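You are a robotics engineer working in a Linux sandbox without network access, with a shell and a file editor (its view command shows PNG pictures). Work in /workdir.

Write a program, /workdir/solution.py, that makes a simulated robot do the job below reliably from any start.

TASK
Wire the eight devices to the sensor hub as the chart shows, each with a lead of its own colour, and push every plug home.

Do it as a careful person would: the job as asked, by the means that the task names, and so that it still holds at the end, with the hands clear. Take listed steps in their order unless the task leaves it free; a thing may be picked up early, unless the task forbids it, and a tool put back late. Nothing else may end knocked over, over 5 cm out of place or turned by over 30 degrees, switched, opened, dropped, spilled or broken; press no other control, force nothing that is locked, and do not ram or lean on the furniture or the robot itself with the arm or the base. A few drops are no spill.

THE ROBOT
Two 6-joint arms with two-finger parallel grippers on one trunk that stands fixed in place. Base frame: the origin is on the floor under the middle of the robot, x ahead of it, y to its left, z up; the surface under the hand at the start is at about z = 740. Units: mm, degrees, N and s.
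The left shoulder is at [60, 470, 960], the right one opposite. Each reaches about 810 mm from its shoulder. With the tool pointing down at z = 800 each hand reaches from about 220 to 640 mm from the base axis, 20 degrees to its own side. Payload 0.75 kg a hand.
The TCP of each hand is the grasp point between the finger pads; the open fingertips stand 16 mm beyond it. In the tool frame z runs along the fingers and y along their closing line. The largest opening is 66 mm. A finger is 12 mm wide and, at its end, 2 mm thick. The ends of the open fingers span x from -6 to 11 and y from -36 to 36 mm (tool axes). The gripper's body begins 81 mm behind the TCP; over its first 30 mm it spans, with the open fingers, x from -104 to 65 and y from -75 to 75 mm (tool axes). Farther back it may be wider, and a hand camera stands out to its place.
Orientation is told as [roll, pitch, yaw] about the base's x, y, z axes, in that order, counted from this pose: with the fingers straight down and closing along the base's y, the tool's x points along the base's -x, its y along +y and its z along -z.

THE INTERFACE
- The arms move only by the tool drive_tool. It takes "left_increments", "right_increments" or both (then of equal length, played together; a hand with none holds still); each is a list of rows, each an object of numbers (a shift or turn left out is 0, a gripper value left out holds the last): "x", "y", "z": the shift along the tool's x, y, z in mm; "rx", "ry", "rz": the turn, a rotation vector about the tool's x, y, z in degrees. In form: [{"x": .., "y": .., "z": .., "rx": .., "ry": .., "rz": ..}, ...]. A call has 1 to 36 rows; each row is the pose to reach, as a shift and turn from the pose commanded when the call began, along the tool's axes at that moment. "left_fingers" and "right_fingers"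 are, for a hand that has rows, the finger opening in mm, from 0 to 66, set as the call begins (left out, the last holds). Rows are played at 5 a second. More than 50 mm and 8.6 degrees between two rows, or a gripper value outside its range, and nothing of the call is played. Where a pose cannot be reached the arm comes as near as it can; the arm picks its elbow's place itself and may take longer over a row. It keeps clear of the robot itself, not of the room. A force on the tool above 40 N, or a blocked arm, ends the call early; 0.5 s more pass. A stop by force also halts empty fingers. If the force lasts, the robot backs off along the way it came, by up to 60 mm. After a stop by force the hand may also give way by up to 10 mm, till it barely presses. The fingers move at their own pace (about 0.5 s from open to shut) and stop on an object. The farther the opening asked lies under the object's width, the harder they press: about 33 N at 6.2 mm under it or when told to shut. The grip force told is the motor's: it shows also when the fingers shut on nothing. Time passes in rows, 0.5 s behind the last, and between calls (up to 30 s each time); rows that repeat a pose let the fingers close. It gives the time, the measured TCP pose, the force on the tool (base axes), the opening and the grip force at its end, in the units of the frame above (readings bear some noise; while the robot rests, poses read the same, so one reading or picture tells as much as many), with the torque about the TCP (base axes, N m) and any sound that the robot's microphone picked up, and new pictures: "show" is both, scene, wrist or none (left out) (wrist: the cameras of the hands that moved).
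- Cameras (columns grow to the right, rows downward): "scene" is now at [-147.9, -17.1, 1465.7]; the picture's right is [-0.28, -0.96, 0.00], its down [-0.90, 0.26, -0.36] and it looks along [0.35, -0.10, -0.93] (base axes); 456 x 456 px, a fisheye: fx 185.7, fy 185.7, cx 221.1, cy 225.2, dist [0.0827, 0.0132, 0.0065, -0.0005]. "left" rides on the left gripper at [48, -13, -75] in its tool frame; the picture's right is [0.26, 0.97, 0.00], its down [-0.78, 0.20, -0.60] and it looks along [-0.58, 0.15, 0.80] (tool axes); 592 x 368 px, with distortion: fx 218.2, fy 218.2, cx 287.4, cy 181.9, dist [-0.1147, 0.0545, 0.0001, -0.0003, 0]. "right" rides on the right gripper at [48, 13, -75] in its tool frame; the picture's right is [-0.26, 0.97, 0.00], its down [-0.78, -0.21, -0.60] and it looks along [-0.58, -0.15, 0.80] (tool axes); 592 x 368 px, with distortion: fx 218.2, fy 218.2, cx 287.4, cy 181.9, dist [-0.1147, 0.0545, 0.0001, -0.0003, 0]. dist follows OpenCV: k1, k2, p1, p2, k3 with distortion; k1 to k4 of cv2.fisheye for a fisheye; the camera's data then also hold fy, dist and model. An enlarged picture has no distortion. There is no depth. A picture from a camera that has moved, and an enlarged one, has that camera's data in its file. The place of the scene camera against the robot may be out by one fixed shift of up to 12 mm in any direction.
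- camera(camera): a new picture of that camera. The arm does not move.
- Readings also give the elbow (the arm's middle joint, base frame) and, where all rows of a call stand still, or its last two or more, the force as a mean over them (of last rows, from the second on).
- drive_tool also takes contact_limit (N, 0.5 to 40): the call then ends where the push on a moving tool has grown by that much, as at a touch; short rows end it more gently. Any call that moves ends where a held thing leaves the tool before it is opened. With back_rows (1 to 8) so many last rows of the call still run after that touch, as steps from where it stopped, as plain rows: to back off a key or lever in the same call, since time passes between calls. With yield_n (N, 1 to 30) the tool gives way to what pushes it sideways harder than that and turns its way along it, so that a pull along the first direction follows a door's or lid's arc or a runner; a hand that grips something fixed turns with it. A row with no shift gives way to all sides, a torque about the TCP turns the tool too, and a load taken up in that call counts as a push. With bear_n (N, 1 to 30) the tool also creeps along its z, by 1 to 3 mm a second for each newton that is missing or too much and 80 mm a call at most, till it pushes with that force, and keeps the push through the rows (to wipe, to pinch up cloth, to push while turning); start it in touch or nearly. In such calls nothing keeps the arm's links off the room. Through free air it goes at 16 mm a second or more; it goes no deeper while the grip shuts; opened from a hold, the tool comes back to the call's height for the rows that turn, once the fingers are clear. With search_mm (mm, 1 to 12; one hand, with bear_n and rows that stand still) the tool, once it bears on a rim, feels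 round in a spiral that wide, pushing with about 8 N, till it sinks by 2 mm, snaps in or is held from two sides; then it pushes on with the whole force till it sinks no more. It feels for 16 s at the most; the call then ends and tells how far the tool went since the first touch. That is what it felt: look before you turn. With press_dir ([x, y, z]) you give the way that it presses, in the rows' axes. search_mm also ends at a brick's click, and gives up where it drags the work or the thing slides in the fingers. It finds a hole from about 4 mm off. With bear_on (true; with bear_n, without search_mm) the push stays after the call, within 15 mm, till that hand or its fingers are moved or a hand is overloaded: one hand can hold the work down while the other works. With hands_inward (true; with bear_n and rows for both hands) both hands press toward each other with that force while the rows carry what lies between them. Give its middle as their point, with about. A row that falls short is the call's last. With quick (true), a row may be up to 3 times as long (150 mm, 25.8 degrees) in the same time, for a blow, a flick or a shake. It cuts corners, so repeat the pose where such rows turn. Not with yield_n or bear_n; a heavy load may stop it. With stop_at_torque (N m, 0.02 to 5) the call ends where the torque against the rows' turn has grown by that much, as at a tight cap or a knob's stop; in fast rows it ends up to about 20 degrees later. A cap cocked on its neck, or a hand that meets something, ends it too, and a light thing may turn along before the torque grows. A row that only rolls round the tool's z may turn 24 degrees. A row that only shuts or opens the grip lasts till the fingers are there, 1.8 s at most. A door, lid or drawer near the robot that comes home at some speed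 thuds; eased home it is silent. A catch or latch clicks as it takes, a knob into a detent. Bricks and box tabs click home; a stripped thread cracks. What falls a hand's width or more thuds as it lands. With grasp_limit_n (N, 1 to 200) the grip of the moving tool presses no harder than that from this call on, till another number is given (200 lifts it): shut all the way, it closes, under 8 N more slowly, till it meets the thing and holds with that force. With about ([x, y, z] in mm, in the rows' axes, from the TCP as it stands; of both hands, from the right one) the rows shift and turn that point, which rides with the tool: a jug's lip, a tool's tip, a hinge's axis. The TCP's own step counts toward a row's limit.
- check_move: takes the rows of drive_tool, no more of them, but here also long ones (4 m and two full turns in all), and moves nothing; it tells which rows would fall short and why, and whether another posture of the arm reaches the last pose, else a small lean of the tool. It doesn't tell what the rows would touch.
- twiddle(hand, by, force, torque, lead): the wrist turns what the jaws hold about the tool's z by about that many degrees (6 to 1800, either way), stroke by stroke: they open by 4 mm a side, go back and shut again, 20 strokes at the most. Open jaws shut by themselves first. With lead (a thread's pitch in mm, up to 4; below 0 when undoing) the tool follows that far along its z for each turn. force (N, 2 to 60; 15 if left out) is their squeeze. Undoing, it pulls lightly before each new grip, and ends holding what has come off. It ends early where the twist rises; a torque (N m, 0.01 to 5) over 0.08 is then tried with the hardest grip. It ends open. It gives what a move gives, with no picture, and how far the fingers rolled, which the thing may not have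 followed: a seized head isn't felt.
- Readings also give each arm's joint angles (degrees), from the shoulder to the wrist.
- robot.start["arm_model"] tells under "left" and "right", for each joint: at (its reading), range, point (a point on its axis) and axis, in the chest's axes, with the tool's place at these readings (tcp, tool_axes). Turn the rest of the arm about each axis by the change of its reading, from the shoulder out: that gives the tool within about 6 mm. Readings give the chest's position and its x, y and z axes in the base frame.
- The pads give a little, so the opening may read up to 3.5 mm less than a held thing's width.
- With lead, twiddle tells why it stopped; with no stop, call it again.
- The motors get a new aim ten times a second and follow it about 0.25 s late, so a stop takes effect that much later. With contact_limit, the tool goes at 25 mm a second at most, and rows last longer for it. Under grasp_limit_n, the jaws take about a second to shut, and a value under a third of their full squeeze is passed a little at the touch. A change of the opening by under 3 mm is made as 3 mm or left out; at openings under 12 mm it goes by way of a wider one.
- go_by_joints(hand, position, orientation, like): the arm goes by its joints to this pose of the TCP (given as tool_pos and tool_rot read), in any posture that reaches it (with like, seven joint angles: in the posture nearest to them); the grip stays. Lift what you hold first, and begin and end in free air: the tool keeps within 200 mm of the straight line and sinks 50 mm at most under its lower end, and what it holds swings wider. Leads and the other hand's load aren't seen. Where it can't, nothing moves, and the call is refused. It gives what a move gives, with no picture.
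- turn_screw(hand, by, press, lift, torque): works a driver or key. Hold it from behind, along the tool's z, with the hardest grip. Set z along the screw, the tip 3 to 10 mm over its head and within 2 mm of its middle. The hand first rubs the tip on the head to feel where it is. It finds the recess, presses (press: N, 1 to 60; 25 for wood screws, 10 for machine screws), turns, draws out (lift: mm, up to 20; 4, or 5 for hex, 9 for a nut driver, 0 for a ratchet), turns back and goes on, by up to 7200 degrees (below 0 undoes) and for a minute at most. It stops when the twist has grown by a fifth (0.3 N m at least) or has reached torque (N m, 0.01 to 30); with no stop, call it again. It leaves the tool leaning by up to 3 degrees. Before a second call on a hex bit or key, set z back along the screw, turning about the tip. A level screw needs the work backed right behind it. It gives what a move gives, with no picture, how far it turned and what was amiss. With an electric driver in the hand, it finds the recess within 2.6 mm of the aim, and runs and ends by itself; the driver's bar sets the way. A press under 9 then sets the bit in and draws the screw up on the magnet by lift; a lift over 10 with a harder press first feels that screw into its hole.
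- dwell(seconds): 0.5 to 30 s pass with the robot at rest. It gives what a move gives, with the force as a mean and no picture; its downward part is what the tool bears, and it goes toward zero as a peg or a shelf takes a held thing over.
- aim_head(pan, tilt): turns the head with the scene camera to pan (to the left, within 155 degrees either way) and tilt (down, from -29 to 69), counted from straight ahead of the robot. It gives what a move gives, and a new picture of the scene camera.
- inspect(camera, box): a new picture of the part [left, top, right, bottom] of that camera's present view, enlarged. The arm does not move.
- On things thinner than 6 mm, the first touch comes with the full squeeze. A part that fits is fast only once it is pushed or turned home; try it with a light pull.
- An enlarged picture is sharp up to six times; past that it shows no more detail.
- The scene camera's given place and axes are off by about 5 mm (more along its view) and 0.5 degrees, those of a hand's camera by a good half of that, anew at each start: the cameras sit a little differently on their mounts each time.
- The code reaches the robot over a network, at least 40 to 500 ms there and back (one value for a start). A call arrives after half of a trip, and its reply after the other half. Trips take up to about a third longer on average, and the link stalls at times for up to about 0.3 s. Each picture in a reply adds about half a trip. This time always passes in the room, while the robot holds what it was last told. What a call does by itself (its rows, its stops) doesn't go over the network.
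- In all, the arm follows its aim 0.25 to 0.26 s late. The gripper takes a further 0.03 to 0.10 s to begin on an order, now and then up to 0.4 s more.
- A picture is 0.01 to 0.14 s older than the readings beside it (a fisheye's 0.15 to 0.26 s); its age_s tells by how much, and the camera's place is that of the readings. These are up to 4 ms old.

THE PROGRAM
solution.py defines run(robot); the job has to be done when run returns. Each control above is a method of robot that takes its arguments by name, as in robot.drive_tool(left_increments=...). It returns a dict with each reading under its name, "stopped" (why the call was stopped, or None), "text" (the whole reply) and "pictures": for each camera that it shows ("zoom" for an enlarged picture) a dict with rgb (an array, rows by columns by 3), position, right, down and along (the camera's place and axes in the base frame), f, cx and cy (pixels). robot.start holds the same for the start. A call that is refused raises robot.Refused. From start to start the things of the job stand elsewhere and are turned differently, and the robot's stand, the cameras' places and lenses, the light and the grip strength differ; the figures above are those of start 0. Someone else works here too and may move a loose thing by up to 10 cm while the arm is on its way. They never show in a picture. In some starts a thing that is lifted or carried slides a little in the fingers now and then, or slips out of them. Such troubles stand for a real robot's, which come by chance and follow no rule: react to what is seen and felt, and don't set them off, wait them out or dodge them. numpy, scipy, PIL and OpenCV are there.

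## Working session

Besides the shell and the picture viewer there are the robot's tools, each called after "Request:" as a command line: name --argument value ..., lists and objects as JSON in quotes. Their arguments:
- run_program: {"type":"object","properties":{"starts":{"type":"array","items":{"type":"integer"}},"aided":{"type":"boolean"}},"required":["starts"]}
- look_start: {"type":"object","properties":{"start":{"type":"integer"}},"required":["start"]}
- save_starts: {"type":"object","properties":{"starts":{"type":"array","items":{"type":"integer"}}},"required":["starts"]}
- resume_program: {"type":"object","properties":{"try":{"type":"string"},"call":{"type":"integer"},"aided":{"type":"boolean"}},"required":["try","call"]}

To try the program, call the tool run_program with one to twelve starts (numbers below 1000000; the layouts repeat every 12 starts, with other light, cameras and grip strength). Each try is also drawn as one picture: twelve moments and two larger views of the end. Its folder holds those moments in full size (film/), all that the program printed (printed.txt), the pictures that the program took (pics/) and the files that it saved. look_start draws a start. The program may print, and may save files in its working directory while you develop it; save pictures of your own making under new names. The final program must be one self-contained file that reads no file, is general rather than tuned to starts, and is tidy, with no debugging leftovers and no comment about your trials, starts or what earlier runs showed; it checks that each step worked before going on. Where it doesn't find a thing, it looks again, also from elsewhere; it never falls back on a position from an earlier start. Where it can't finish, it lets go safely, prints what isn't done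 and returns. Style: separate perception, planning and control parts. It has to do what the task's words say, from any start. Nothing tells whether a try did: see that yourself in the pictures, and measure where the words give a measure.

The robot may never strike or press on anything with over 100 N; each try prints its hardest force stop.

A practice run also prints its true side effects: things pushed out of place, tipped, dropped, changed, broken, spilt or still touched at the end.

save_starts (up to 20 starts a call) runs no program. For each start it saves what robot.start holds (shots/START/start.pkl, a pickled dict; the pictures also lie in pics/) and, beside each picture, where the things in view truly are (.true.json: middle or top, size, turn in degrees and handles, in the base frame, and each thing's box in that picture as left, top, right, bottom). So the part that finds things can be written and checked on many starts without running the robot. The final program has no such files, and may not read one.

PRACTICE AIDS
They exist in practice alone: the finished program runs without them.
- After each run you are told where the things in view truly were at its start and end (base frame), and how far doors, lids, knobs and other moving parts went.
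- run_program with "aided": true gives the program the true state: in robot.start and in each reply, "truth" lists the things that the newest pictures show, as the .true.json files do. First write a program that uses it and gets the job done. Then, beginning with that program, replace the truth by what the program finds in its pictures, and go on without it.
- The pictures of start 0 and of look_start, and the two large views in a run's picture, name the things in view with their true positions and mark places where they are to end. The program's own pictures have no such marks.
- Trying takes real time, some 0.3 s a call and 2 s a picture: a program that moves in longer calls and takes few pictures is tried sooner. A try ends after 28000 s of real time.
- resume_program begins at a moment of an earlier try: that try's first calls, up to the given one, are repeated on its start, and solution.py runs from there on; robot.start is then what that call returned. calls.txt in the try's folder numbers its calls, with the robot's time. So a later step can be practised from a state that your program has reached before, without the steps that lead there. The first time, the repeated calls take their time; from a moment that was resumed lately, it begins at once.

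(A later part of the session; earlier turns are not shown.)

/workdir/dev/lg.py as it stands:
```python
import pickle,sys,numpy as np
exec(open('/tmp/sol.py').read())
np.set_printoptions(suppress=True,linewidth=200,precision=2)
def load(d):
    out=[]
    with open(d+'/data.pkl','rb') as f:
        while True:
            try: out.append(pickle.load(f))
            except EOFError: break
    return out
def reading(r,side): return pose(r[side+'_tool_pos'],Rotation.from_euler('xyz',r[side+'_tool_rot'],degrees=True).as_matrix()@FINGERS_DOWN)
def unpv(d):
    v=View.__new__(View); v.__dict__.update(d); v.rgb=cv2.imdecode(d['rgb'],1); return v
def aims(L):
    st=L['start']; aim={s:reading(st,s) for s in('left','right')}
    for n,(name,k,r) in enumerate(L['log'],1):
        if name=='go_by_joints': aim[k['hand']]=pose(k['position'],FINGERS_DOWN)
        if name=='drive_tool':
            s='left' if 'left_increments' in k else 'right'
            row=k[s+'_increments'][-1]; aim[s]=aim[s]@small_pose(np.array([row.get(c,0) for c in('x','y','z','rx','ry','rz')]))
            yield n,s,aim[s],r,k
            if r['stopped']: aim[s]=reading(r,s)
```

```bash
cd /workdir; cat src/30_plan.py src/50_job.py
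```

```text
# ======================================================================================
# Planning
# ======================================================================================

OPENING = 22.0
HAND_POINTS = np.array([
    *((across * (6.5 + 0.33 * t), side * (OPENING / 2 + out * (2 + 0.3 * t)), 16 - t)
      for t in range(0, 71, 5) for across in (-1, -0.5, 0, 0.5, 1) for side in (-1, 1) for out in (0, 1)),
    *itertools.product((-35, 0, 35), np.linspace(-75, 75, 11), (-111, -96, -81)),
    *itertools.product(np.linspace(-104, 65, 25), (-21, 0, 21), (-111, -81))])


def backed(tool, distance):
    """The pose so far back along the fingers."""
    return shifted(tool, -distance * tool[:3, 2])


def lean_for(held):
    """How far the fingers lean when a held plug, given in the tool frame, is level."""
    return math.degrees(math.atan2(held.axis[2], -held.axis[0]))


def holding(held, tip, roll, pitch=0.0):
    """The tool's pose at which a held plug points into the rack with its tip at this point."""
    rotation = tool_rotation(0, lean_for(held) + pitch, roll)
    return pose(tip - rotation @ held.at(PLUG_HALF), rotation)


@dataclass
class Grip:
    """Which arm takes a plug, at which spot of the plug's frame, and how its fingers lean and roll.

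    A plug that lies under something is drawn back so far before it is lifted, and the
    fingers come down a little aside to keep clear of a neighbour.
    """
    arm: object
    spot: np.ndarray
    draw: float
    lean: float
    roll: float
    aside: float = 0.0
    socket_roll: float = 0.0
    hazard: float = 0.0
    cost: float = 0.0

    @property
    def overhang(self):
        """How far the plug's middle is from the fingers."""
        return np.linalg.norm(self.spot[:2, 3])

    def held(self):
        """Where a plug that is taken by its middle will sit in the tool frame."""
        lean = math.radians(self.lean)
        rotation = tool_rotation(0, self.lean)
        height = 16 * math.cos(lean) + 10 * math.sin(lean) + 0.24 * abs(self.roll) - PLUG_RADIUS
        return Plug(np.array([height * math.tan(lean) + 1.5, 0, -height]) @ rotation, X @ rotation)

    def on(self, plug):
        """The tool's pose for taking this plug from the table."""
        return plug.frame @ self.spot @ holding(self.held(), (PLUG_HALF, self.aside, PLUG_RADIUS), self.roll)

    def pull(self, plug):
        """The shift that draws this plug out."""
        return -self.draw * (plug.frame @ self.spot)[:3, 0]


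@dataclass
class Step:
    """One action on a plug.

    With a socket: 'seat' a loose plug in it, 'push' a seated one further in, or 'reseat' it.
    With a place: 'lay' the plug there, also to 'untangle' its lead; or take its
    cable and 'drag' that over the table, or 'haul' it over the wired cables, towards it.
    """
    action: str
    lead: Lead
    plug: Plug
    grip: Grip
    socket: float = None
    place: Plug = None


def strain(arm, tool, longest):
    """How awkward a pose is: a stretched arm is imprecise and a straight wrist is singular."""
    reach, bend, side, twist = arm.calibration.posture(tool)
    if reach > longest or bend < 7 or bend > 105 or (side < -1 and bend < 20) or abs(twist) > 160:
        return np.inf
    return (max(reach - longest + 50, 0) / 22) ** 2 + (max(17 - bend, 0) / 4) ** 2 + (max(-side, 0) / 3) ** 2


def hits_rack(tool, margin):
    """Whether the hand comes this near to the rack's face or to what stands on top of the devices."""
    x, y, z = apply(tool, HAND_POINTS).T
    at_device = np.abs(y[:, None] - DEVICE_Y).min(1) < 18 + margin
    return ((x > -margin) & (z < 100 + margin) | at_device & (x > 12 - margin) & (z < 155 + margin)).any()


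def hazard(tool, clutter):
    """How likely open fingers at this pose are to catch a cable or to hit a plug or the rack."""
    if any(hits_rack(backed(tool, distance), 7) for distance in (0, 55, 110)):
        return np.inf
    hand = apply(tool, HAND_POINTS)
    along = np.linspace(-PLUG_HALF, PLUG_HALF - 1, 19)
    gap = min([(np.linalg.norm(hand[:, None] - plug.at(along), axis=2) - plug_radius(along)).min()
               for plug in clutter.seated if np.linalg.norm(plug.centre - tool[:3, 3]) < 90], default=2)
    points, weights = clutter.around(tool[:3, 3], 50)
    x, y, z = apply(inverse(tool), points).T
    outside = np.maximum(np.abs(x) - 7 - 0.25 * (16 - z), np.abs(y) - OPENING / 2 - 3)
    caught = np.sort(np.clip(1 - outside / 5, 0, 1) * weights)[-4:].sum() / 4
    return np.inf if gap < -1 else 8 * caught + 3 * max(2 - gap, 0)


def assign_links(leads, links):
    """Gives each link the lead of its colour that lies in the same order from left to right."""
    for colour in {link.colour for link in links}:
        mine = sorted((lead for lead in leads if lead.colour == colour), key=lambda lead: sum(p.centre[1] for p in lead.plugs))
        for lead, link in zip(mine, sorted((link for link in links if link.colour == colour), key=lambda link: link.device)):
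            lead.link = link


def looped(lead):
    """Whether the cable crosses itself, so that it would form a loop if its two loose plugs were drawn apart as they lie."""
    if len(lead.loose()) < 2 or lead.cable is None:
        return False
    right, left = lead.fanned()
    course = lead.course(right)
    headings = np.r_[180, heading_of(-right.axis), heading_of(course[4:] - course[:-4]), left.heading, 0]
    return wrap(np.diff(headings)).sum() > 0


def open_ends(lead):
    """(plug, socket) for each end of a lead that is still to be seated, such that the cable gets no loop."""
    taken = [plug.socket for plug in lead.seated()]
    sockets = sorted(y for y in (lead.link.device, lead.link.port) if y not in taken)
    return list(zip(lead.fanned()[::-1 if looped(lead) else 1], sockets))


def past(lead, plug, start):
    """A measure of how far points lie past the line from a lead's bight through one of its plugs, coming from start."""
    across = unit(np.cross(Z, plug.centre - lead.bight()))
    across *= np.sign((plug.centre - start) @ across)
    return lambda points: (points - plug.centre) @ across


def on_cable(course, k):
    """A point of a cable's course as a pose on the table, heading for the plug."""
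    return pose((*course[k, :2], 0), turn(heading_of(course[k - 2] - course[k + 2]) * Z))


def handholds(lead, plug, clutter):
    """(spot, draw) for each place at which a plug can be taken, first its middle, last far along its cable."""
    course = lead.course(plug)
    line = np.vstack([plug.at(np.arange(PLUG_HALF, -PLUG_HALF, -Trail.STRIDE)), course])
    covered = Trail.STRIDE * np.flatnonzero(clutter.covers(line))
    spots = [(pose(along * X), PLUG_HALF - along) for along in (0, 11, -9, -22)]
    spots += [(inverse(plug.frame) @ on_cable(course, k), 2 * PLUG_HALF + Trail.STRIDE * k)
              for k in (3, 6, 10, 15, 20, 27) if k + 2 < len(course) and not plug.propped]
    return [(spot, max(covered[covered < from_tip] + 10, default=0.0)) for spot, from_tip in spots]


def intrusion(y, links):
    """How far a place lies inside the stretch that the cables of these links will hang over, or too near to it."""
    return np.max([0 * y] + [np.minimum(y - min(link.device, link.port), max(link.device, link.port) - y) + 28
                             for link in links], 0)


def table_places(rear, front):
    """Places for a plug's middle on a part of the table."""
    return np.moveaxis(np.mgrid[rear:front + 1:10, -480:481:4, PLUG_RADIUS:PLUG_RADIUS + 1], 0, -1).reshape(-1, 3)


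def rank(lead):
    """Inner devices come first, and of two such the one that is nearer to its port."""
    return abs(lead.link.device), abs(lead.link.device - lead.link.port)


def cheapest(steps):
    return min(steps, key=lambda step: step.grip.cost, default=None)


class Planner:
    """Chooses the next step.

    A wired cable hangs over the table, where fingers that reach for a plug would catch it.
    So the inner devices are wired first, and before that the other leads are laid out in
    lanes beside them, uncrossed and well back from the rack.
    """
    PATIENCE, MOST_FAILURES = 4, 12
    MOST_TRIES = {'lay': 6, 'untangle': 6, 'drag': 3, 'haul': 5, 'push': 2, 'reseat': 2}
    LANE_WIDTH, LANE_LEEWAY, BERTH = 43.0, 15.0, 14.0
    BIGHT_INDEX, BIGHT_X, REARMOST_X = 35, -272.0, -292.0
    NOT_HOME, COME_LOOSE = 1.7, 3.5
    WIRING_LEANS = (16, 19, 22, 25, 28, 32, 36)

    def __init__(self, arms, leads):
        self.arms, self.leads = arms, leads
        self.setbacks, self.tries = [], Counter()

    def note(self, step):
        """Counts a step: those at a socket for that socket, the others for their lead."""
        self.tries[step.action, step.lead if step.socket is None else step.socket] += 1

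    def start_afresh(self):
        """After a step that worked, things lie differently: a lead that was put off gets another chance."""
        self.setbacks.clear()
        for lead in self.leads:
            lead.failures = min(lead.failures, self.PATIENCE - 1)

    def _may(self, action, subject):
        return self.tries[action, subject] < self.MOST_TRIES[action]

    def queue(self):
        """The unfinished leads in the order in which they are to be wired."""
        return sorted((lead for lead in self.leads if lead.loose() and lead.failures < self.MOST_FAILURES),
                      key=lambda lead: (lead.failures // self.PATIENCE, len(lead.loose()), rank(lead)))

    def standing_out(self, table, limit):
        """(lead, plug, distance) for each seated plug that stands out of its socket by more than the limit."""
        seated = [(lead, plug) for lead in self.leads for plug in lead.seated()]
        distances = table.protrusions([plug.socket for _, plug in seated])
        return [(*entry, distance) for entry, distance in zip(seated, distances) if distance > limit]

    def mending(self, table):
        """A step for a plug that is not home, or None. One that still holds is left till all are wired."""
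        for lead, plug, distance in self.standing_out(table, self.COME_LOOSE if self.queue() else self.NOT_HOME):
            stuck = distance > self.COME_LOOSE and self.tries['push', plug.socket] > self.tries['reseat', plug.socket]
            action = 'reseat' if stuck else 'push'
            if self._may(action, plug.socket):
                grips = [Grip(arm, np.eye(4), 0.0, lean, 0.0) for arm in self.arms for lean in self.WIRING_LEANS]
                return cheapest(self._seatings(action, lead, plug, plug.socket, grips))
        return None

    def next_step(self, table):
        """What to do next for the first lead of the queue, or None if none of its plugs can be taken.

        The plug with the longer way is seated first, unless the other one's strand lies across it.
        """
        queue = self.queue()
        lead = queue[0]
        for step in () if lead.seated() else self._layings_out(table, queue):
            if step and step.grip.hazard < 4:
                return step
        upper = looped(lead) and table.upper_plug(lead)
        for plug, socket in sorted(open_ends(lead), key=lambda end: (end[0] is not upper, -abs(end[0].centre[1] - end[1]))):
            step = plug.score and self._advance(lead, plug, socket, Clutter(table, self.leads, plug))
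            if step:
                return step
        return None

    def _lanes(self, side):
        """For each lead on one side, from the inside out, the two lanes in which its plugs wait."""
        ranked, outer = sorted(self.leads, key=rank), -np.inf
        for k, lead in enumerate(ranked):
            if side * lead.link.device > 0:
                edge = max([outer] + [side * y for other in ranked[:k] for y in (other.link.device, other.link.port)])
                inner = max(edge + self.LANE_WIDTH, (side * (lead.link.device + lead.link.port) - self.LANE_WIDTH) / 2)
                outer = inner + self.LANE_WIDTH
                yield lead, sorted((side * inner, side * outer))

    def _layings_out(self, table, queue):
        """Steps, or None in their place, that get the waiting leads ready; the most urgent first.

        Once unhooked, leads move outwards beginning with the outermost, then inwards beginning with the innermost.
        """
        yield from self._unhookings(table, queue)
        for side in (1, -1):
            waiting = [(lead, lanes) for lead, lanes in self._lanes(side) if not lead.seated() and lead.failures < self.PATIENCE]
            for way, leads in ((side, waiting[::-1]), (-side, waiting)):
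                for lead, lanes in leads:
                    yield from self._laying_out(table, lead, lanes, way, [other.link for other in queue[:queue.index(lead)]])

    def _unhookings(self, table, queue):
        """Where two leads wind round each other, the plug of the upper strand has to go over the other's.

        With an odd number of crossings that is the way back to its partner, or else they were miscounted.
        """
        ends = [(lead, plug) for lead in queue if not lead.seated() and lead.cable is not None and not looped(lead) for plug in lead.plugs]
        for (lead, plug), (under, other) in itertools.permutations(ends, 2):
            twists, offset = lead is not under and table.twists((lead, plug), (under, other)), past(under, other, plug.centre)
            if twists and twists[0] and (offset(lead.partner(plug).centre) > 0) == len(twists) % 2:
                yield self._passing(table, lead, plug, offset, self.BERTH, 3)

    def _uncrossing(self, table, lead):
        """Lifts the plug of the upper strand over its partner; the lower would twist the two together."""
        plug = table.upper_plug(lead)
        return plug and self._passing(table, lead, plug, past(lead, lead.partner(plug), plug.centre), 2 * self.BERTH, 0)

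    def _passing(self, table, lead, plug, offset, least, depth, start=0.0):
        """Lays a plug at least at this offset, but short of the next plug; so many of those may make room first."""
        ahead = [(offset(other.centre), owner, other) for owner in self.leads for other in owner.loose()]
        limit, *neighbour = min((entry for entry in ahead if entry[0] > start), key=lambda entry: entry[0], default=[np.inf])
        if limit < least + self.BERTH:
            return depth and self._passing(table, *neighbour, offset, least + 2 * self.BERTH, depth - 1, limit)

        def unwanted(places):
            offsets = offset(places)
            return np.where((offsets < least - 2) | (offsets > limit - self.BERTH + 2), np.inf, np.abs(offsets - least - 20) / 10)

        step = self._may('untangle', lead) and self._laying(lead, plug, Clutter(table, self.leads, plug), unwanted)
        return step and step.grip.cost < 12 and replace(step, action='untangle')

    def _laying_out(self, table, lead, lanes, way, links):
        """Steps that move a lead one way into its lanes, if it touches another or is in the way of these links."""
        outwards = way * lead.link.device > 0
< truncated lines 305-318 >
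...* (lane - plug.centre[1]) > leeway and self._may('lay', lead):
                step = self._laying(lead, plug, Clutter(table, self.leads, plug),
                                    lambda places: np.abs(places[:, 1] - lane) / 10 + np.minimum(intrusion(places[:, 1], links), 30) / 5)
                yield step and way * (step.place.centre[1] - plug.centre[1]) > 9 and step

    def _dragging(self, lead, table, back, sideways):
        """Drags a lead by its bight so far back from the rack and so far to the left, best by the leading strand."""
        steps = []
        for plug in lead.plugs:
            course, clutter = lead.course(plug), Clutter(table, self.leads, plug)
            for k in (k for k in range(20, 41, 2) if course[k, 0] > self.REARMOST_X):
                spot = inverse(plug.frame) @ on_cable(course, k)
                goal = pose((max(course[k, 0] - back, self.REARMOST_X), course[k, 1] + sideways, 0)) @ inverse(spot)
                place = Plug(PLUG_RADIUS * Z, X).moved(goal)
                cost = abs(k - 36) / 4 + 1.5 * (sideways * (course[k, 1] - course[-1 - k, 1]) < 0)
                steps += [Step('drag', lead, plug, replace(grip, cost=grip.cost + cost + strain(grip.arm, grip.on(place), 586)), place=place)
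                          for grip in self._grips(plug, spot, 0.0, (0, 10), clutter)]
        return cheapest(step for step in steps if np.isfinite(step.grip.cost))

    def hauling(self, table, lead):
        """Pulls at the cable of a half-wired lead so that its loose plug comes into the open, or gives None."""
        (anchor,), (plug,) = lead.seated(), lead.loose()
        course, clutter, steps = lead.course(plug), Clutter(table, self.leads, plug, CABLE_LENGTH), []
        goals = table_places(self.REARMOST_X, -85)
        for k in (k for k in range(15, 64, 3) if course[k, 0] > self.REARMOST_X and self._may('haul', lead)):
            trailing, apart = PLUG_HALF + k * Trail.STRIDE, np.linalg.norm(plug.centre - goals, axis=1)
            ends = goals + trailing * unit(plug.centre - goals)
            costs = (np.maximum(30 - clutter.clearance(ends), 0) / 5) ** 2 + np.abs(ends[:, 1] - lead.link.device) / 80
            costs += ((ends[:, 0] + 160) / 50) ** 2 + abs(k - 21 - 9 * self.tries['haul', lead]) / 10
            span = np.linalg.norm(np.array([goals, goals * (1, 0, 1) + course[k] * Y]) - anchor.at(-PLUG_HALF), axis=2).max(0)
            costs[(apart < trailing + 50) | (span > CABLE_LENGTH - trailing - 10)] = np.inf
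            place = Plug(plug.centre + goals[costs.argmin()] - course[k], plug.axis)
            for heading in (0, 180):
                spot = inverse(plug.frame) @ on_cable(course, k) @ pose(rotation=turn(heading * Z))
                steps += [Step('haul', lead, plug, replace(grip, cost=grip.cost + costs.min() + strain(grip.arm, grip.on(place), 586)), place=place)
                          for grip in self._grips(plug, spot, 0.0, (0, 10), clutter)]
        return cheapest(step for step in steps if np.isfinite(step.grip.cost))

    def _advance(self, lead, plug, socket, clutter):
        """Seats the plug, unless it is safer to fetch it out into the open first."""
        grips = self._grips(plug, *handholds(lead, plug, clutter)[0], self.WIRING_LEANS, clutter)
        seating, allowed = cheapest(self._seatings('seat', lead, plug, socket, grips)), 2.0 + 0.3 * self.tries['lay', lead]
        if seating and seating.grip.hazard < allowed:
            return seating
        laying = self._laying(lead, plug, clutter, lambda places: np.abs(places[:, 1] - lead.link.device) / 10)
        return seating if seating and (not laying or seating.grip.hazard < laying.grip.hazard + allowed) else laying

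    def _grips(self, plug, spot, draw, leans, clutter):
        """The ways in which a plug can be taken at a spot."""
        for arm, lean, roll in itertools.product(self.arms, leans, (0, -8, 8)):
            grip = Grip(arm, spot, draw, lean, roll)
            leeway = 2.2 if grip.overhang < 20 else 4.5
            grip.aside = np.clip(clutter.roomier_side(grip.on(plug)), -leeway, leeway)
            tool = grip.on(plug)
            drawn = [shifted(tool, share * grip.pull(plug) + 6 * Z) for share in (0.5, 1) if draw]
            grip.cost = max(strain(arm, at, 586) for at in [tool] + drawn) + (roll / 6) ** 2 + draw / 40
            if np.isfinite(grip.cost):
                grip.hazard = (hazard(tool, clutter) + sum(hazard(at, clutter) for at in drawn) / 4
                               + 3.5 * count_near(self.setbacks, (plug.frame @ spot)[:3, 3]))
                grip.cost += grip.hazard
            if np.isfinite(grip.cost):
                yield grip

    @staticmethod
    def _seatings(action, lead, plug, socket, grips):
        """The ways in which a plug that is held with one of these grips can be pushed into a socket."""
        for grip, roll in itertools.product(grips, (0, 8, 16, 23, 29, 35)):
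            tool = holding(grip.held(), socket_point(socket) + SEAT_DEPTH * X, -grip.arm.sign * roll)
            cost = grip.cost + strain(grip.arm, tool, 570) + (roll / 25) ** 2 + ((grip.lean - 24) / 8) ** 2
            if np.isfinite(cost) and not hits_rack(tool, 2):
                chosen = replace(grip, socket_roll=-grip.arm.sign * roll, cost=cost, hazard=max(grip.hazard, cost - 8))
                yield Step(action, lead, plug, chosen, socket=socket)

    def _laying(self, lead, plug, clutter, unwanted):
        """The best way to take a plug, if need be by its cable, and to lay it at a free place that is little unwanted, or None."""
        grips = [replace(grip, cost=grip.cost + math.sqrt(grip.overhang) / 3 + ((grip.lean - 12) / 16) ** 2)
                 for spot, draw in handholds(lead, plug, clutter) for grip in self._grips(plug, spot, draw, (0, 10, 18, 26, 34), clutter)]
        places = self._places(lead, plug, clutter, unwanted)
        steps = [Step('lay', lead, plug, replace(grip, cost=grip.cost + cost + strain(arm, grip.on(place), 586)), place=place)
                 for arm in self.arms for grip in sorted((g for g in grips if g.arm is arm), key=lambda g: g.cost)[:4]
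                 for cost, place in places if not hits_rack(grip.on(place), 7)]
        return cheapest(step for step in steps if np.isfinite(step.grip.cost))

    @staticmethod
    def _places(lead, plug, clutter, unwanted):
        """(cost, place) for the best place for a plug in each strip of the table.

        A cable that is pushed together springs back, so a plug is laid about as far from its bight as it was.
        """
        centres, course = table_places(-270, -60), lead.course(plug)
        bight = course[45] if len(course) > 45 else plug.centre - 200 * direction(np.clip(plug.heading, -30, 30))
        axes = direction(np.clip(heading_of(centres - bight), -50, 50))
        gaps = clutter.clearance(centres + np.multiply.outer(np.arange(-28, 21, 8), axes)).min(0)
        slack = np.linalg.norm(plug.centre - bight) - np.linalg.norm(centres - bight, axis=1)
        costs = (unwanted(centres) + (np.maximum(26 - gaps, 0) / 3.5) ** 2 + ((centres[:, 0] + 115) / 55) ** 2
                 + np.maximum(slack / 12, -slack / 30) + 3 * (np.linalg.norm(centres - plug.centre, axis=1) < 15))
        if not lead.seated() and not looped(lead):
            costs += 20 * (past(lead, lead.partner(plug), plug.centre)(centres) > 0)
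        for anchor in lead.seated():
            span = np.linalg.norm(centres - PLUG_HALF * axes - anchor.at(-PLUG_HALF), axis=1)
            costs[span > CABLE_LENGTH - 70] = np.inf
        order = np.argsort(costs)
        best = order[np.unique(centres[order, 1] // 64, return_index=True)[1]]
        return [(costs[k], Plug(centres[k], axes[k])) for k in best]


class HoleSearch:
    """Where a hole may lie, relative to where it seems to be, after tries that missed it."""

    def __init__(self):
        self.offsets = np.moveaxis(np.mgrid[-4:4.1:0.2, -4:4.1:0.2], 0, -1)
        self.belief = (1 + ((self.offsets / (1.3, 1.8)) ** 2).sum(-1)) ** -2

    def missed(self, offset):
        self.belief *= 1 - 0.85 * np.exp(-((self.offsets - offset) ** 2).sum(-1) ** 2)

    def best(self):
        chance = ndimage.gaussian_filter(self.belief, 3.5)
        return self.offsets[np.unravel_index(chance.argmax(), chance.shape)]


# ======================================================================================
# The job
# ======================================================================================

class Job:
    MOST_STEPS = 100

    def __init__(self, robot):
        self.head = Head(robot)
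        self.arms = [Arm(robot, side) for side in ('left', 'right')]
        self.hands = {arm: Hand(arm) for arm in self.arms}
        self.links, self.leads, self.phantoms, self.table = [], [], [], None
        self.planner = Planner(self.arms, self.leads)

    def prepare(self):
        """Finds the rack, reads the chart and calibrates the hands; if that fails, from another aim of the head."""
        for aim in Head.AIMS:
            for arm in self.arms:
                arm.park()
            try:
                face, self.links = self.head.find_rack(*aim)
                for hand in self.hands.values():
                    hand.calibrate(face, self.head.base())
                return
            except Trouble as trouble:
                print(f'Looking again: {trouble}.')
        raise Trouble('the rack or the chart cannot be made out')

    def find_leads(self):
        for places in ((), (), (300, 0, -300), (150, -150, 380, -380)):
            self.table = self.head.table()
            for y in places:
                self.look_closer(y)
            self.leads[:] = [lead for colour in self.table.plugs for lead in
                             LeadFinder(self.table, colour).discover(sum(link.colour == colour for link in self.links))]
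            if len(self.leads) == len(self.links):
                return assign_links(self.leads, self.links)
        self.leads.clear()
        raise Trouble('the leads cannot be told apart')

    def look_closer(self, y):
        """Adds to the map the plugs that a hand's camera sees about this place."""
        with contextlib.suppress(Trouble):
            for colour, plugs in self.hands[self.arms[0 if y > 0 else 1]].overview(y).plugs.items():
                self.table.plugs[colour] += plugs

    def track_leads(self):
        for colour in self.table.plugs:
            leads = [lead for lead in self.leads if lead.colour == colour and lead.loose()]
            if leads:
                LeadFinder(self.table, colour, self.phantoms).update(leads)

    def take_stock(self):
        """Checks on the map that the seated plugs are still in their sockets, and finds the loose ones anew."""
        for lead in self.leads:
            for plug in lead.seated():
                if plug.socket in self.table.empty_sockets:
                    self.unseat(lead, plug)
        self.track_leads()

    @staticmethod
    def unseat(lead, plug):
        print(f'A plug of {lead.link} has come out.')
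        plug.socket, plug.centre, lead.roam = None, plug.centre - 60 * X, 150.0

    def next_step(self):
        """The next step. A plug that cannot be made out is looked for from nearer, then pulled out by its cable, then put off."""
        while not (step := self.planner.mending(self.table)) and self.planner.queue():
            lead = self.planner.queue()[0]
            last_seen = np.clip(lead.loose()[0].centre[1], -380, 380)
            for y in (None, last_seen, (lead.link.device + lead.link.port) / 2):
                if y is not None:
                    self.look_closer(y)
                    self.track_leads()
                if step := self.planner.next_step(self.table):
                    return step
            lead.roam = 150.0
            if lead.seated():
                if lead.cable is None:
                    follow_cable(self.table, lead, self.leads)
                if step := self.planner.hauling(self.table, lead):
                    return step
            lead.failures += Planner.PATIENCE
            self.table = self.head.table()
            self.take_stock()
        return step

    def carry_out(self, step, hand):
        if step.plug.socket is None:
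            hand.approach(step.plug, step.grip, self.table, step.lead.colour)
            hand.take(step.plug)
        else:
            hand.take_seated(step.socket, step.grip)
        if step.action == 'push':
            hand.push()
        elif step.action == 'reseat':
            hand.draw_out()
            hand.seat(step.socket)
        elif step.action == 'seat':
            hand.lift(step.plug)
            hand.seat(step.socket)
        elif step.action in ('lay', 'untangle'):
            hand.lift(step.plug)
            hand.lay(step.place)
            step.plug.centre, step.plug.axis = step.place.centre, step.place.axis
        else:
            hand.drag(step.place, 12 if step.action == 'drag' else 60)

    def perform(self, step):
        """Carries out a step, then looks at what came of it."""
        lead, plug, hand = step.lead, step.plug, self.hands[step.grip.arm]
        self.planner.note(step)
        hand.arm.snapped, lead.roam = False, 150.0 if step.action == 'haul' else 50.0
        try:
            self.carry_out(step, hand)
            self.planner.start_afresh()
        except Propped:
            lead.failures += 0.5
            return hand.arm.park()
        except Trouble as trouble:
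            print(f'Trying again: {trouble}.')
            lead.failures += 1
            self.planner.setbacks.append((plug.frame @ step.grip.spot)[:3, 3])
            if isinstance(trouble, NoPlug):
                self.phantoms.append(plug.centre)
                if plug.socket is not None:
                    self.unseat(lead, plug)
            hand.abandon(plug if step.action in ('seat', 'lay', 'untangle') else None)
        hand.arm.park()
        self.table = self.head.table()
        if step.action == 'seat' and (hand.arm.snapped or self.table.holds_plug(step.socket)):
            lead.plugs[lead.plugs.index(plug)] = Plug.seated(step.socket)
        self.take_stock()

    def work(self):
        self.prepare()
        self.find_leads()
        for _ in range(self.MOST_STEPS):
            step = self.next_step()
            if step is None:
                return
            self.perform(step)

    def report(self):
        unfinished = [lead for lead, _, _ in self.planner.standing_out(self.table, Planner.COME_LOOSE)] if self.leads else []
        done = [lead.link for lead in self.leads if not lead.loose() and lead not in unfinished]
        for link in self.links:
            if link not in done:
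                print(f'Not done: {link}.')
        print(f'{len(done)} of {len(DEVICE_Y)} devices are wired.')


def run(robot):
    job = Job(robot)
    try:
        job.work()
    except Trouble as trouble:
        print(f'Giving up: {trouble}.')
    job.report()
```

```bash
cd /workdir; sed -n 300,322p src/30_plan.py; bash dev/st.sh 034 2; bash dev/st.sh 034 22; cat dev/b9.py
```

```text
        return step and step.grip.cost < 12 and replace(step, action='untangle')

    def _laying_out(self, table, lead, lanes, way, links):
        """Steps that move a lead one way into its lanes, if it touches another or is in the way of these links."""
        outwards = way * lead.link.device > 0
        tangled = any(lead.touches(other) for other in self.leads if other is not lead and not other.seated())
        in_way = outwards and (any(way * link.device > 0 for link in links)
                               or any(intrusion(plug.centre[1], links) for plug in lead.plugs))
        if looped(lead):
            yield self._uncrossing(table, lead)
        if lead.lies_flat() and self._may('drag', lead):
            spine = (lead.cable + lead.cable[::-1])[self.BIGHT_INDEX:len(lead.cable) // 2] / 2
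            back, astray = max(spine[0, 0] - self.BIGHT_X, 0), way * (np.mean(lanes) - spine[:, 1])
            if (astray.max() > (self.LANE_LEEWAY if tangled else 50 if in_way else np.inf)
                    or back > (20 + 15 * self.tries['drag', lead] if in_way else 60)):
                yield self._dragging(lead, table, back, way * max(astray[0], 0) * (tangled or in_way))
        leeway = (self.LANE_LEEWAY if in_way else 25 if tangled and not outwards else np.inf) + 3 * self.tries['lay', lead]
        for plug, lane in list(zip(lead.fanned(), lanes))[::-way]:
            if plug.score and way * (lane - plug.centre[1]) > leeway and self._may('lay', lead):
                step = self._laying(lead, plug, Clutter(table, self.leads, plug),
                                    lambda places: np.abs(places[:, 1] - lane) / 10 + np.minimum(intrusion(places[:, 1], links), 30) / 5)
                yield step and way * (step.place.centre[1] - plug.centre[1]) > 9 and step

#0 48 drag 1 L(-75,389 h10 s0.88) -> (-107,476 h7) spot -175 draw 0 l0 r0/0 hz 0.0 c0.0
#1 64 lay 1 L(-106,388 h-19 s0.77) -> (-100,452 h1) spot -22 draw 0 l10 r0/0 hz 0.0 c2.0
#2 82 lay 1 L(-106,364 h-12 s0.83) -> (-100,412 h-0) l10 r0/0 hz 0.0 c0.3
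#3 101 drag 2 L(-129,250 h30 s0.86) -> (-110,322 h4) spot -175 draw 0 l0 r0/0 hz 0.0 c1.5
#4 117 lay 2 L(-112,275 h-10 s0.66) -> (-100,368 h9) spot -22 draw 0 l10 r0/0 hz 0.7 c2.7
#5 135 drag 2 L(-87,322 h18 s0.79) -> (-98,340 h11) spot -167 draw 0 l0 r0/0 hz 0.1 c2.1
#6 152 drag 2 L(-90,314 h-0 s0.86) -> (-110,300 h-13) spot -159 draw 0 l0 r0/0 hz 0.0 c2.5
#7 168 lay 2 L(-84,323 h-2 s0.79) -> (-80,368 h2) l18 r0/0 hz 0.0 c0.7
#8 185 lay 2 L(-87,281 h-0 s0.85) -> (-90,324 h5) l10 r0/0 hz 0.0 c0.5
#9 203 drag 3 L(-183,148 h-71 s0.84) -> (-72,329 h10) spot -174 draw 0 l0 r0/0 hz 0.0 c0.0
#10 220 untangle 4 R(-46,89 h31 s0.84) -> (-60,40 h19) spot -92 draw 0 l18 r0/0 hz 0.0 c7.2
#11 239 untangle 2 L(-78,322 h9 s0.86) -> (-100,116 h-43) l18 r0/0 hz 0.0 c2.6
#12 257 lay 2 L(-100,119 h-41 s0.80) -> (-80,324 h24) l18 r0/0 hz 0.0 c0.6
#13 275 untangle 2 L(-69,329 h19 s0.82) -> (-90,108 h-42) l18 r0/0 hz 0.0 c4.3
#14 292 lay 2 L(-88,112 h-42 s0.82) -> (-80,324 h28) l18 r0/0 hz 0.0 c0.8
#15 310 untangle 2 L(-75,323 h20 s0.85) -> (-90,108 h-41) l18 r0/0 hz 0.0 c4.8
#16 328 lay 2 L(-88,112 h-41 s0.81) -> (-80,324 h28) l18 r0/0 hz 0.0 c0.8
#17 346 untangle 2 L(-68,334 h18 s0.84) -> (-90,108 h-43) l18 r0/0 hz 0.0 c5.2
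#18 364 lay 3 L(-132,166 h-40 s0.82) -> (-80,280 h-8) spot -91 draw 0 l10 r0/0 hz 0.1 c4.1
#19 383 lay 3 L(-213,107 h-69 s0.84) -> (-110,236 h-16) l10 r0/0 hz 0.0 c0.4
#20 401 drag 3 L(-108,236 h-18 s0.83) -> (-124,291 h18) spot -175 draw 0 l0 r0/0 hz 0.0 c0.0
#21 417 drag 3 L(-111,269 h-9 s0.77) -> (-119,233 h-24) spot -174 draw 0 l10 r0/0 hz 0.7 c0.7
#22 435 untangle 8 R(-110,-408 h1 s0.87) -> (-150,-480 h-24) l10 r0/0 hz 0.0 c4.3
#23 454 drag 8 R(-140,-482 h-21 s0.82) -> (-129,-458 h0) spot -160 draw 0 l0 r0/0 hz 0.0 c1.1
#24 472 untangle 7 R(-153,-310 h39 s0.77) -> (-150,-468 h-19) l10 r0/0 hz 0.0 c10.8
#25 491 lay 7 R(-178,-258 h32 s0.75) -> (-140,-324 h14) l10 r0/0 hz 0.0 c0.5
#26 509 drag 8 R(-117,-490 h-18 s0.83) -> (-114,-435 h2) spot -175 draw 0 l0 r0/0 hz 0.0 c0.1
#27 527 drag 6 R(-122,-204 h-2 s0.81) -> (-121,-278 h1) spot -167 draw 0 l0 r0/0 hz 0.0 c0.5
#28 544 lay 6 R(-128,-232 h20 s0.88) -> (-120,-280 h-3) l10 r0/0 hz 0.0 c0.3
#29 563 lay 6 R(-144,-152 h21 s0.84) -> (-120,-240 h-0) l10 r0/0 hz 0.0 c0.4
#30 582 drag 7 R(-141,-332 h10 s0.82) -> (-140,-312 h3) spot -151 draw 0 l0 r0/0 hz 0.0 c1.5
#31 600 lay 7 R(-126,-400 h-21 s0.78) -> (-110,-324 h-2) l10 r0/0 hz 0.0 c0.1
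     602 TROUBLE a plug is not where it was seen
#0 48 untangle 1 L(-69,378 h-9 s0.80) -> (-80,468 h18) l18 r0/0 hz 0.0 c0.9
#1 67 drag 2 L(-54,280 h-20 s0.82) -> (-95,408 h14) spot -175 draw 0 l0 r0/0 hz 0.4 c0.4
#2 85 lay 2 L(-92,320 h-21 s0.81) -> (-90,368 h4) l10 r0/0 hz 0.0 c0.4
#3 102 lay 2 L(-86,257 h-20 s0.78) -> (-80,324 h6) l18 r0/0 hz 0.0 c0.6
#4 120 drag 3 L(-126,172 h-1 s0.81) -> (-125,275 h1) spot -167 draw 0 l0 r0/0 hz 0.0 c0.5
#5 137 lay 3 L(-147,180 h-31 s0.70) -> (-120,280 h3) l10 r0/0 hz 0.0 c0.3
#6 156 lay 3 L(-134,166 h-21 s0.87) -> (-120,236 h-2) l10 r0/0 hz 0.0 c0.4
#7 174 untangle 8 R(-147,-385 h42 s0.84) -> (-110,-480 h4) l10 r0/0 hz 0.0 c0.9
#8 194 lay 7 R(-150,-274 h31 s0.80) -> (-120,-368 h5) l10 r0/0 hz 0.0 c0.2
#9 212 lay 7 R(-142,-240 h30 s0.80) -> (-120,-324 h4) l10 r0/0 hz 0.0 c0.2
#10 231 lay 7 R(-102,-338 h2 s0.73) -> (-100,-368 h-0) l10 r0/0 hz 0.0 c0.2
#11 251 drag 6 R(-48,-148 h1 s0.83) -> (-99,-276 h0) spot -175 draw 0 l0 r0/0 hz 0.0 c0.0
#12 268 lay 6 R(-116,-187 h30 s0.78) -> (-90,-280 h-1) l10 r0/0 hz 0.0 c0.5
#13 287 lay 6 R(-111,-168 h21 s0.82) -> (-90,-240 h2) l10 r0/0 hz 0.0 c0.6
# b9.py RUN start first last ycentre: a part of consecutive table maps, with the step drawn in
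exec(open('dev/lg.py').read())
import re
d=f'runs/{sys.argv[1]}_start{sys.argv[2]}'; E=[e for e in load(d) if e['tag']=='table' and len(e['views'])==3]
S=[l for l in open(d+'/out.txt') if 'STEP' in l]; ims=[]; yc=float(sys.argv[4])
for k in map(int,sys.argv[3].split(',')):
    if k>=len(S): continue
    n=int(S[k].split()[0]); e=[e for e in E if e['n']<=n][-1]
    g=Grid.level(-175,yc,170,165,0.9,PLUG_RADIUS)
    im=mosaic([unpv(v) for v in e['views']],g)[0]
    im=np.clip(255*(im/min(255,np.percentile(im,99.7)))**0.8,0,255).astype(np.uint8)[...,::-1].copy()
    P=re.findall(r'\((-?\d+),(-?\d+),',S[k]); px=[tuple(int(v) for v in g.pixel(np.array([float(a),float(b),0]))[::-1]) for a,b in P]
    cv2.circle(im,px[0],4,(0,0,255),-1)
    if len(px)>1: cv2.arrowedLine(im,px[0],px[1],(0,0,255),1)
    w=S[k].split(); cv2.putText(im,'#%d %s %s sp%s'%(k,w[3],w[4],w[w.index('spot')+1]),(5,15),0,.5,(0,255,0)); ims.append(im)
while len(ims)%4: ims.append(ims[0]*0)
cv2.imwrite('/tmp/m.png',np.vstack([np.hstack(ims[i:i+4]) for i in range(0,len(ims),4)]))
```

```bash
cd /workdir; python dev/b9.py 034 2 3,9,10,11,12,13,18,19,20,21,22,30 250
```

```text
(no output)
```

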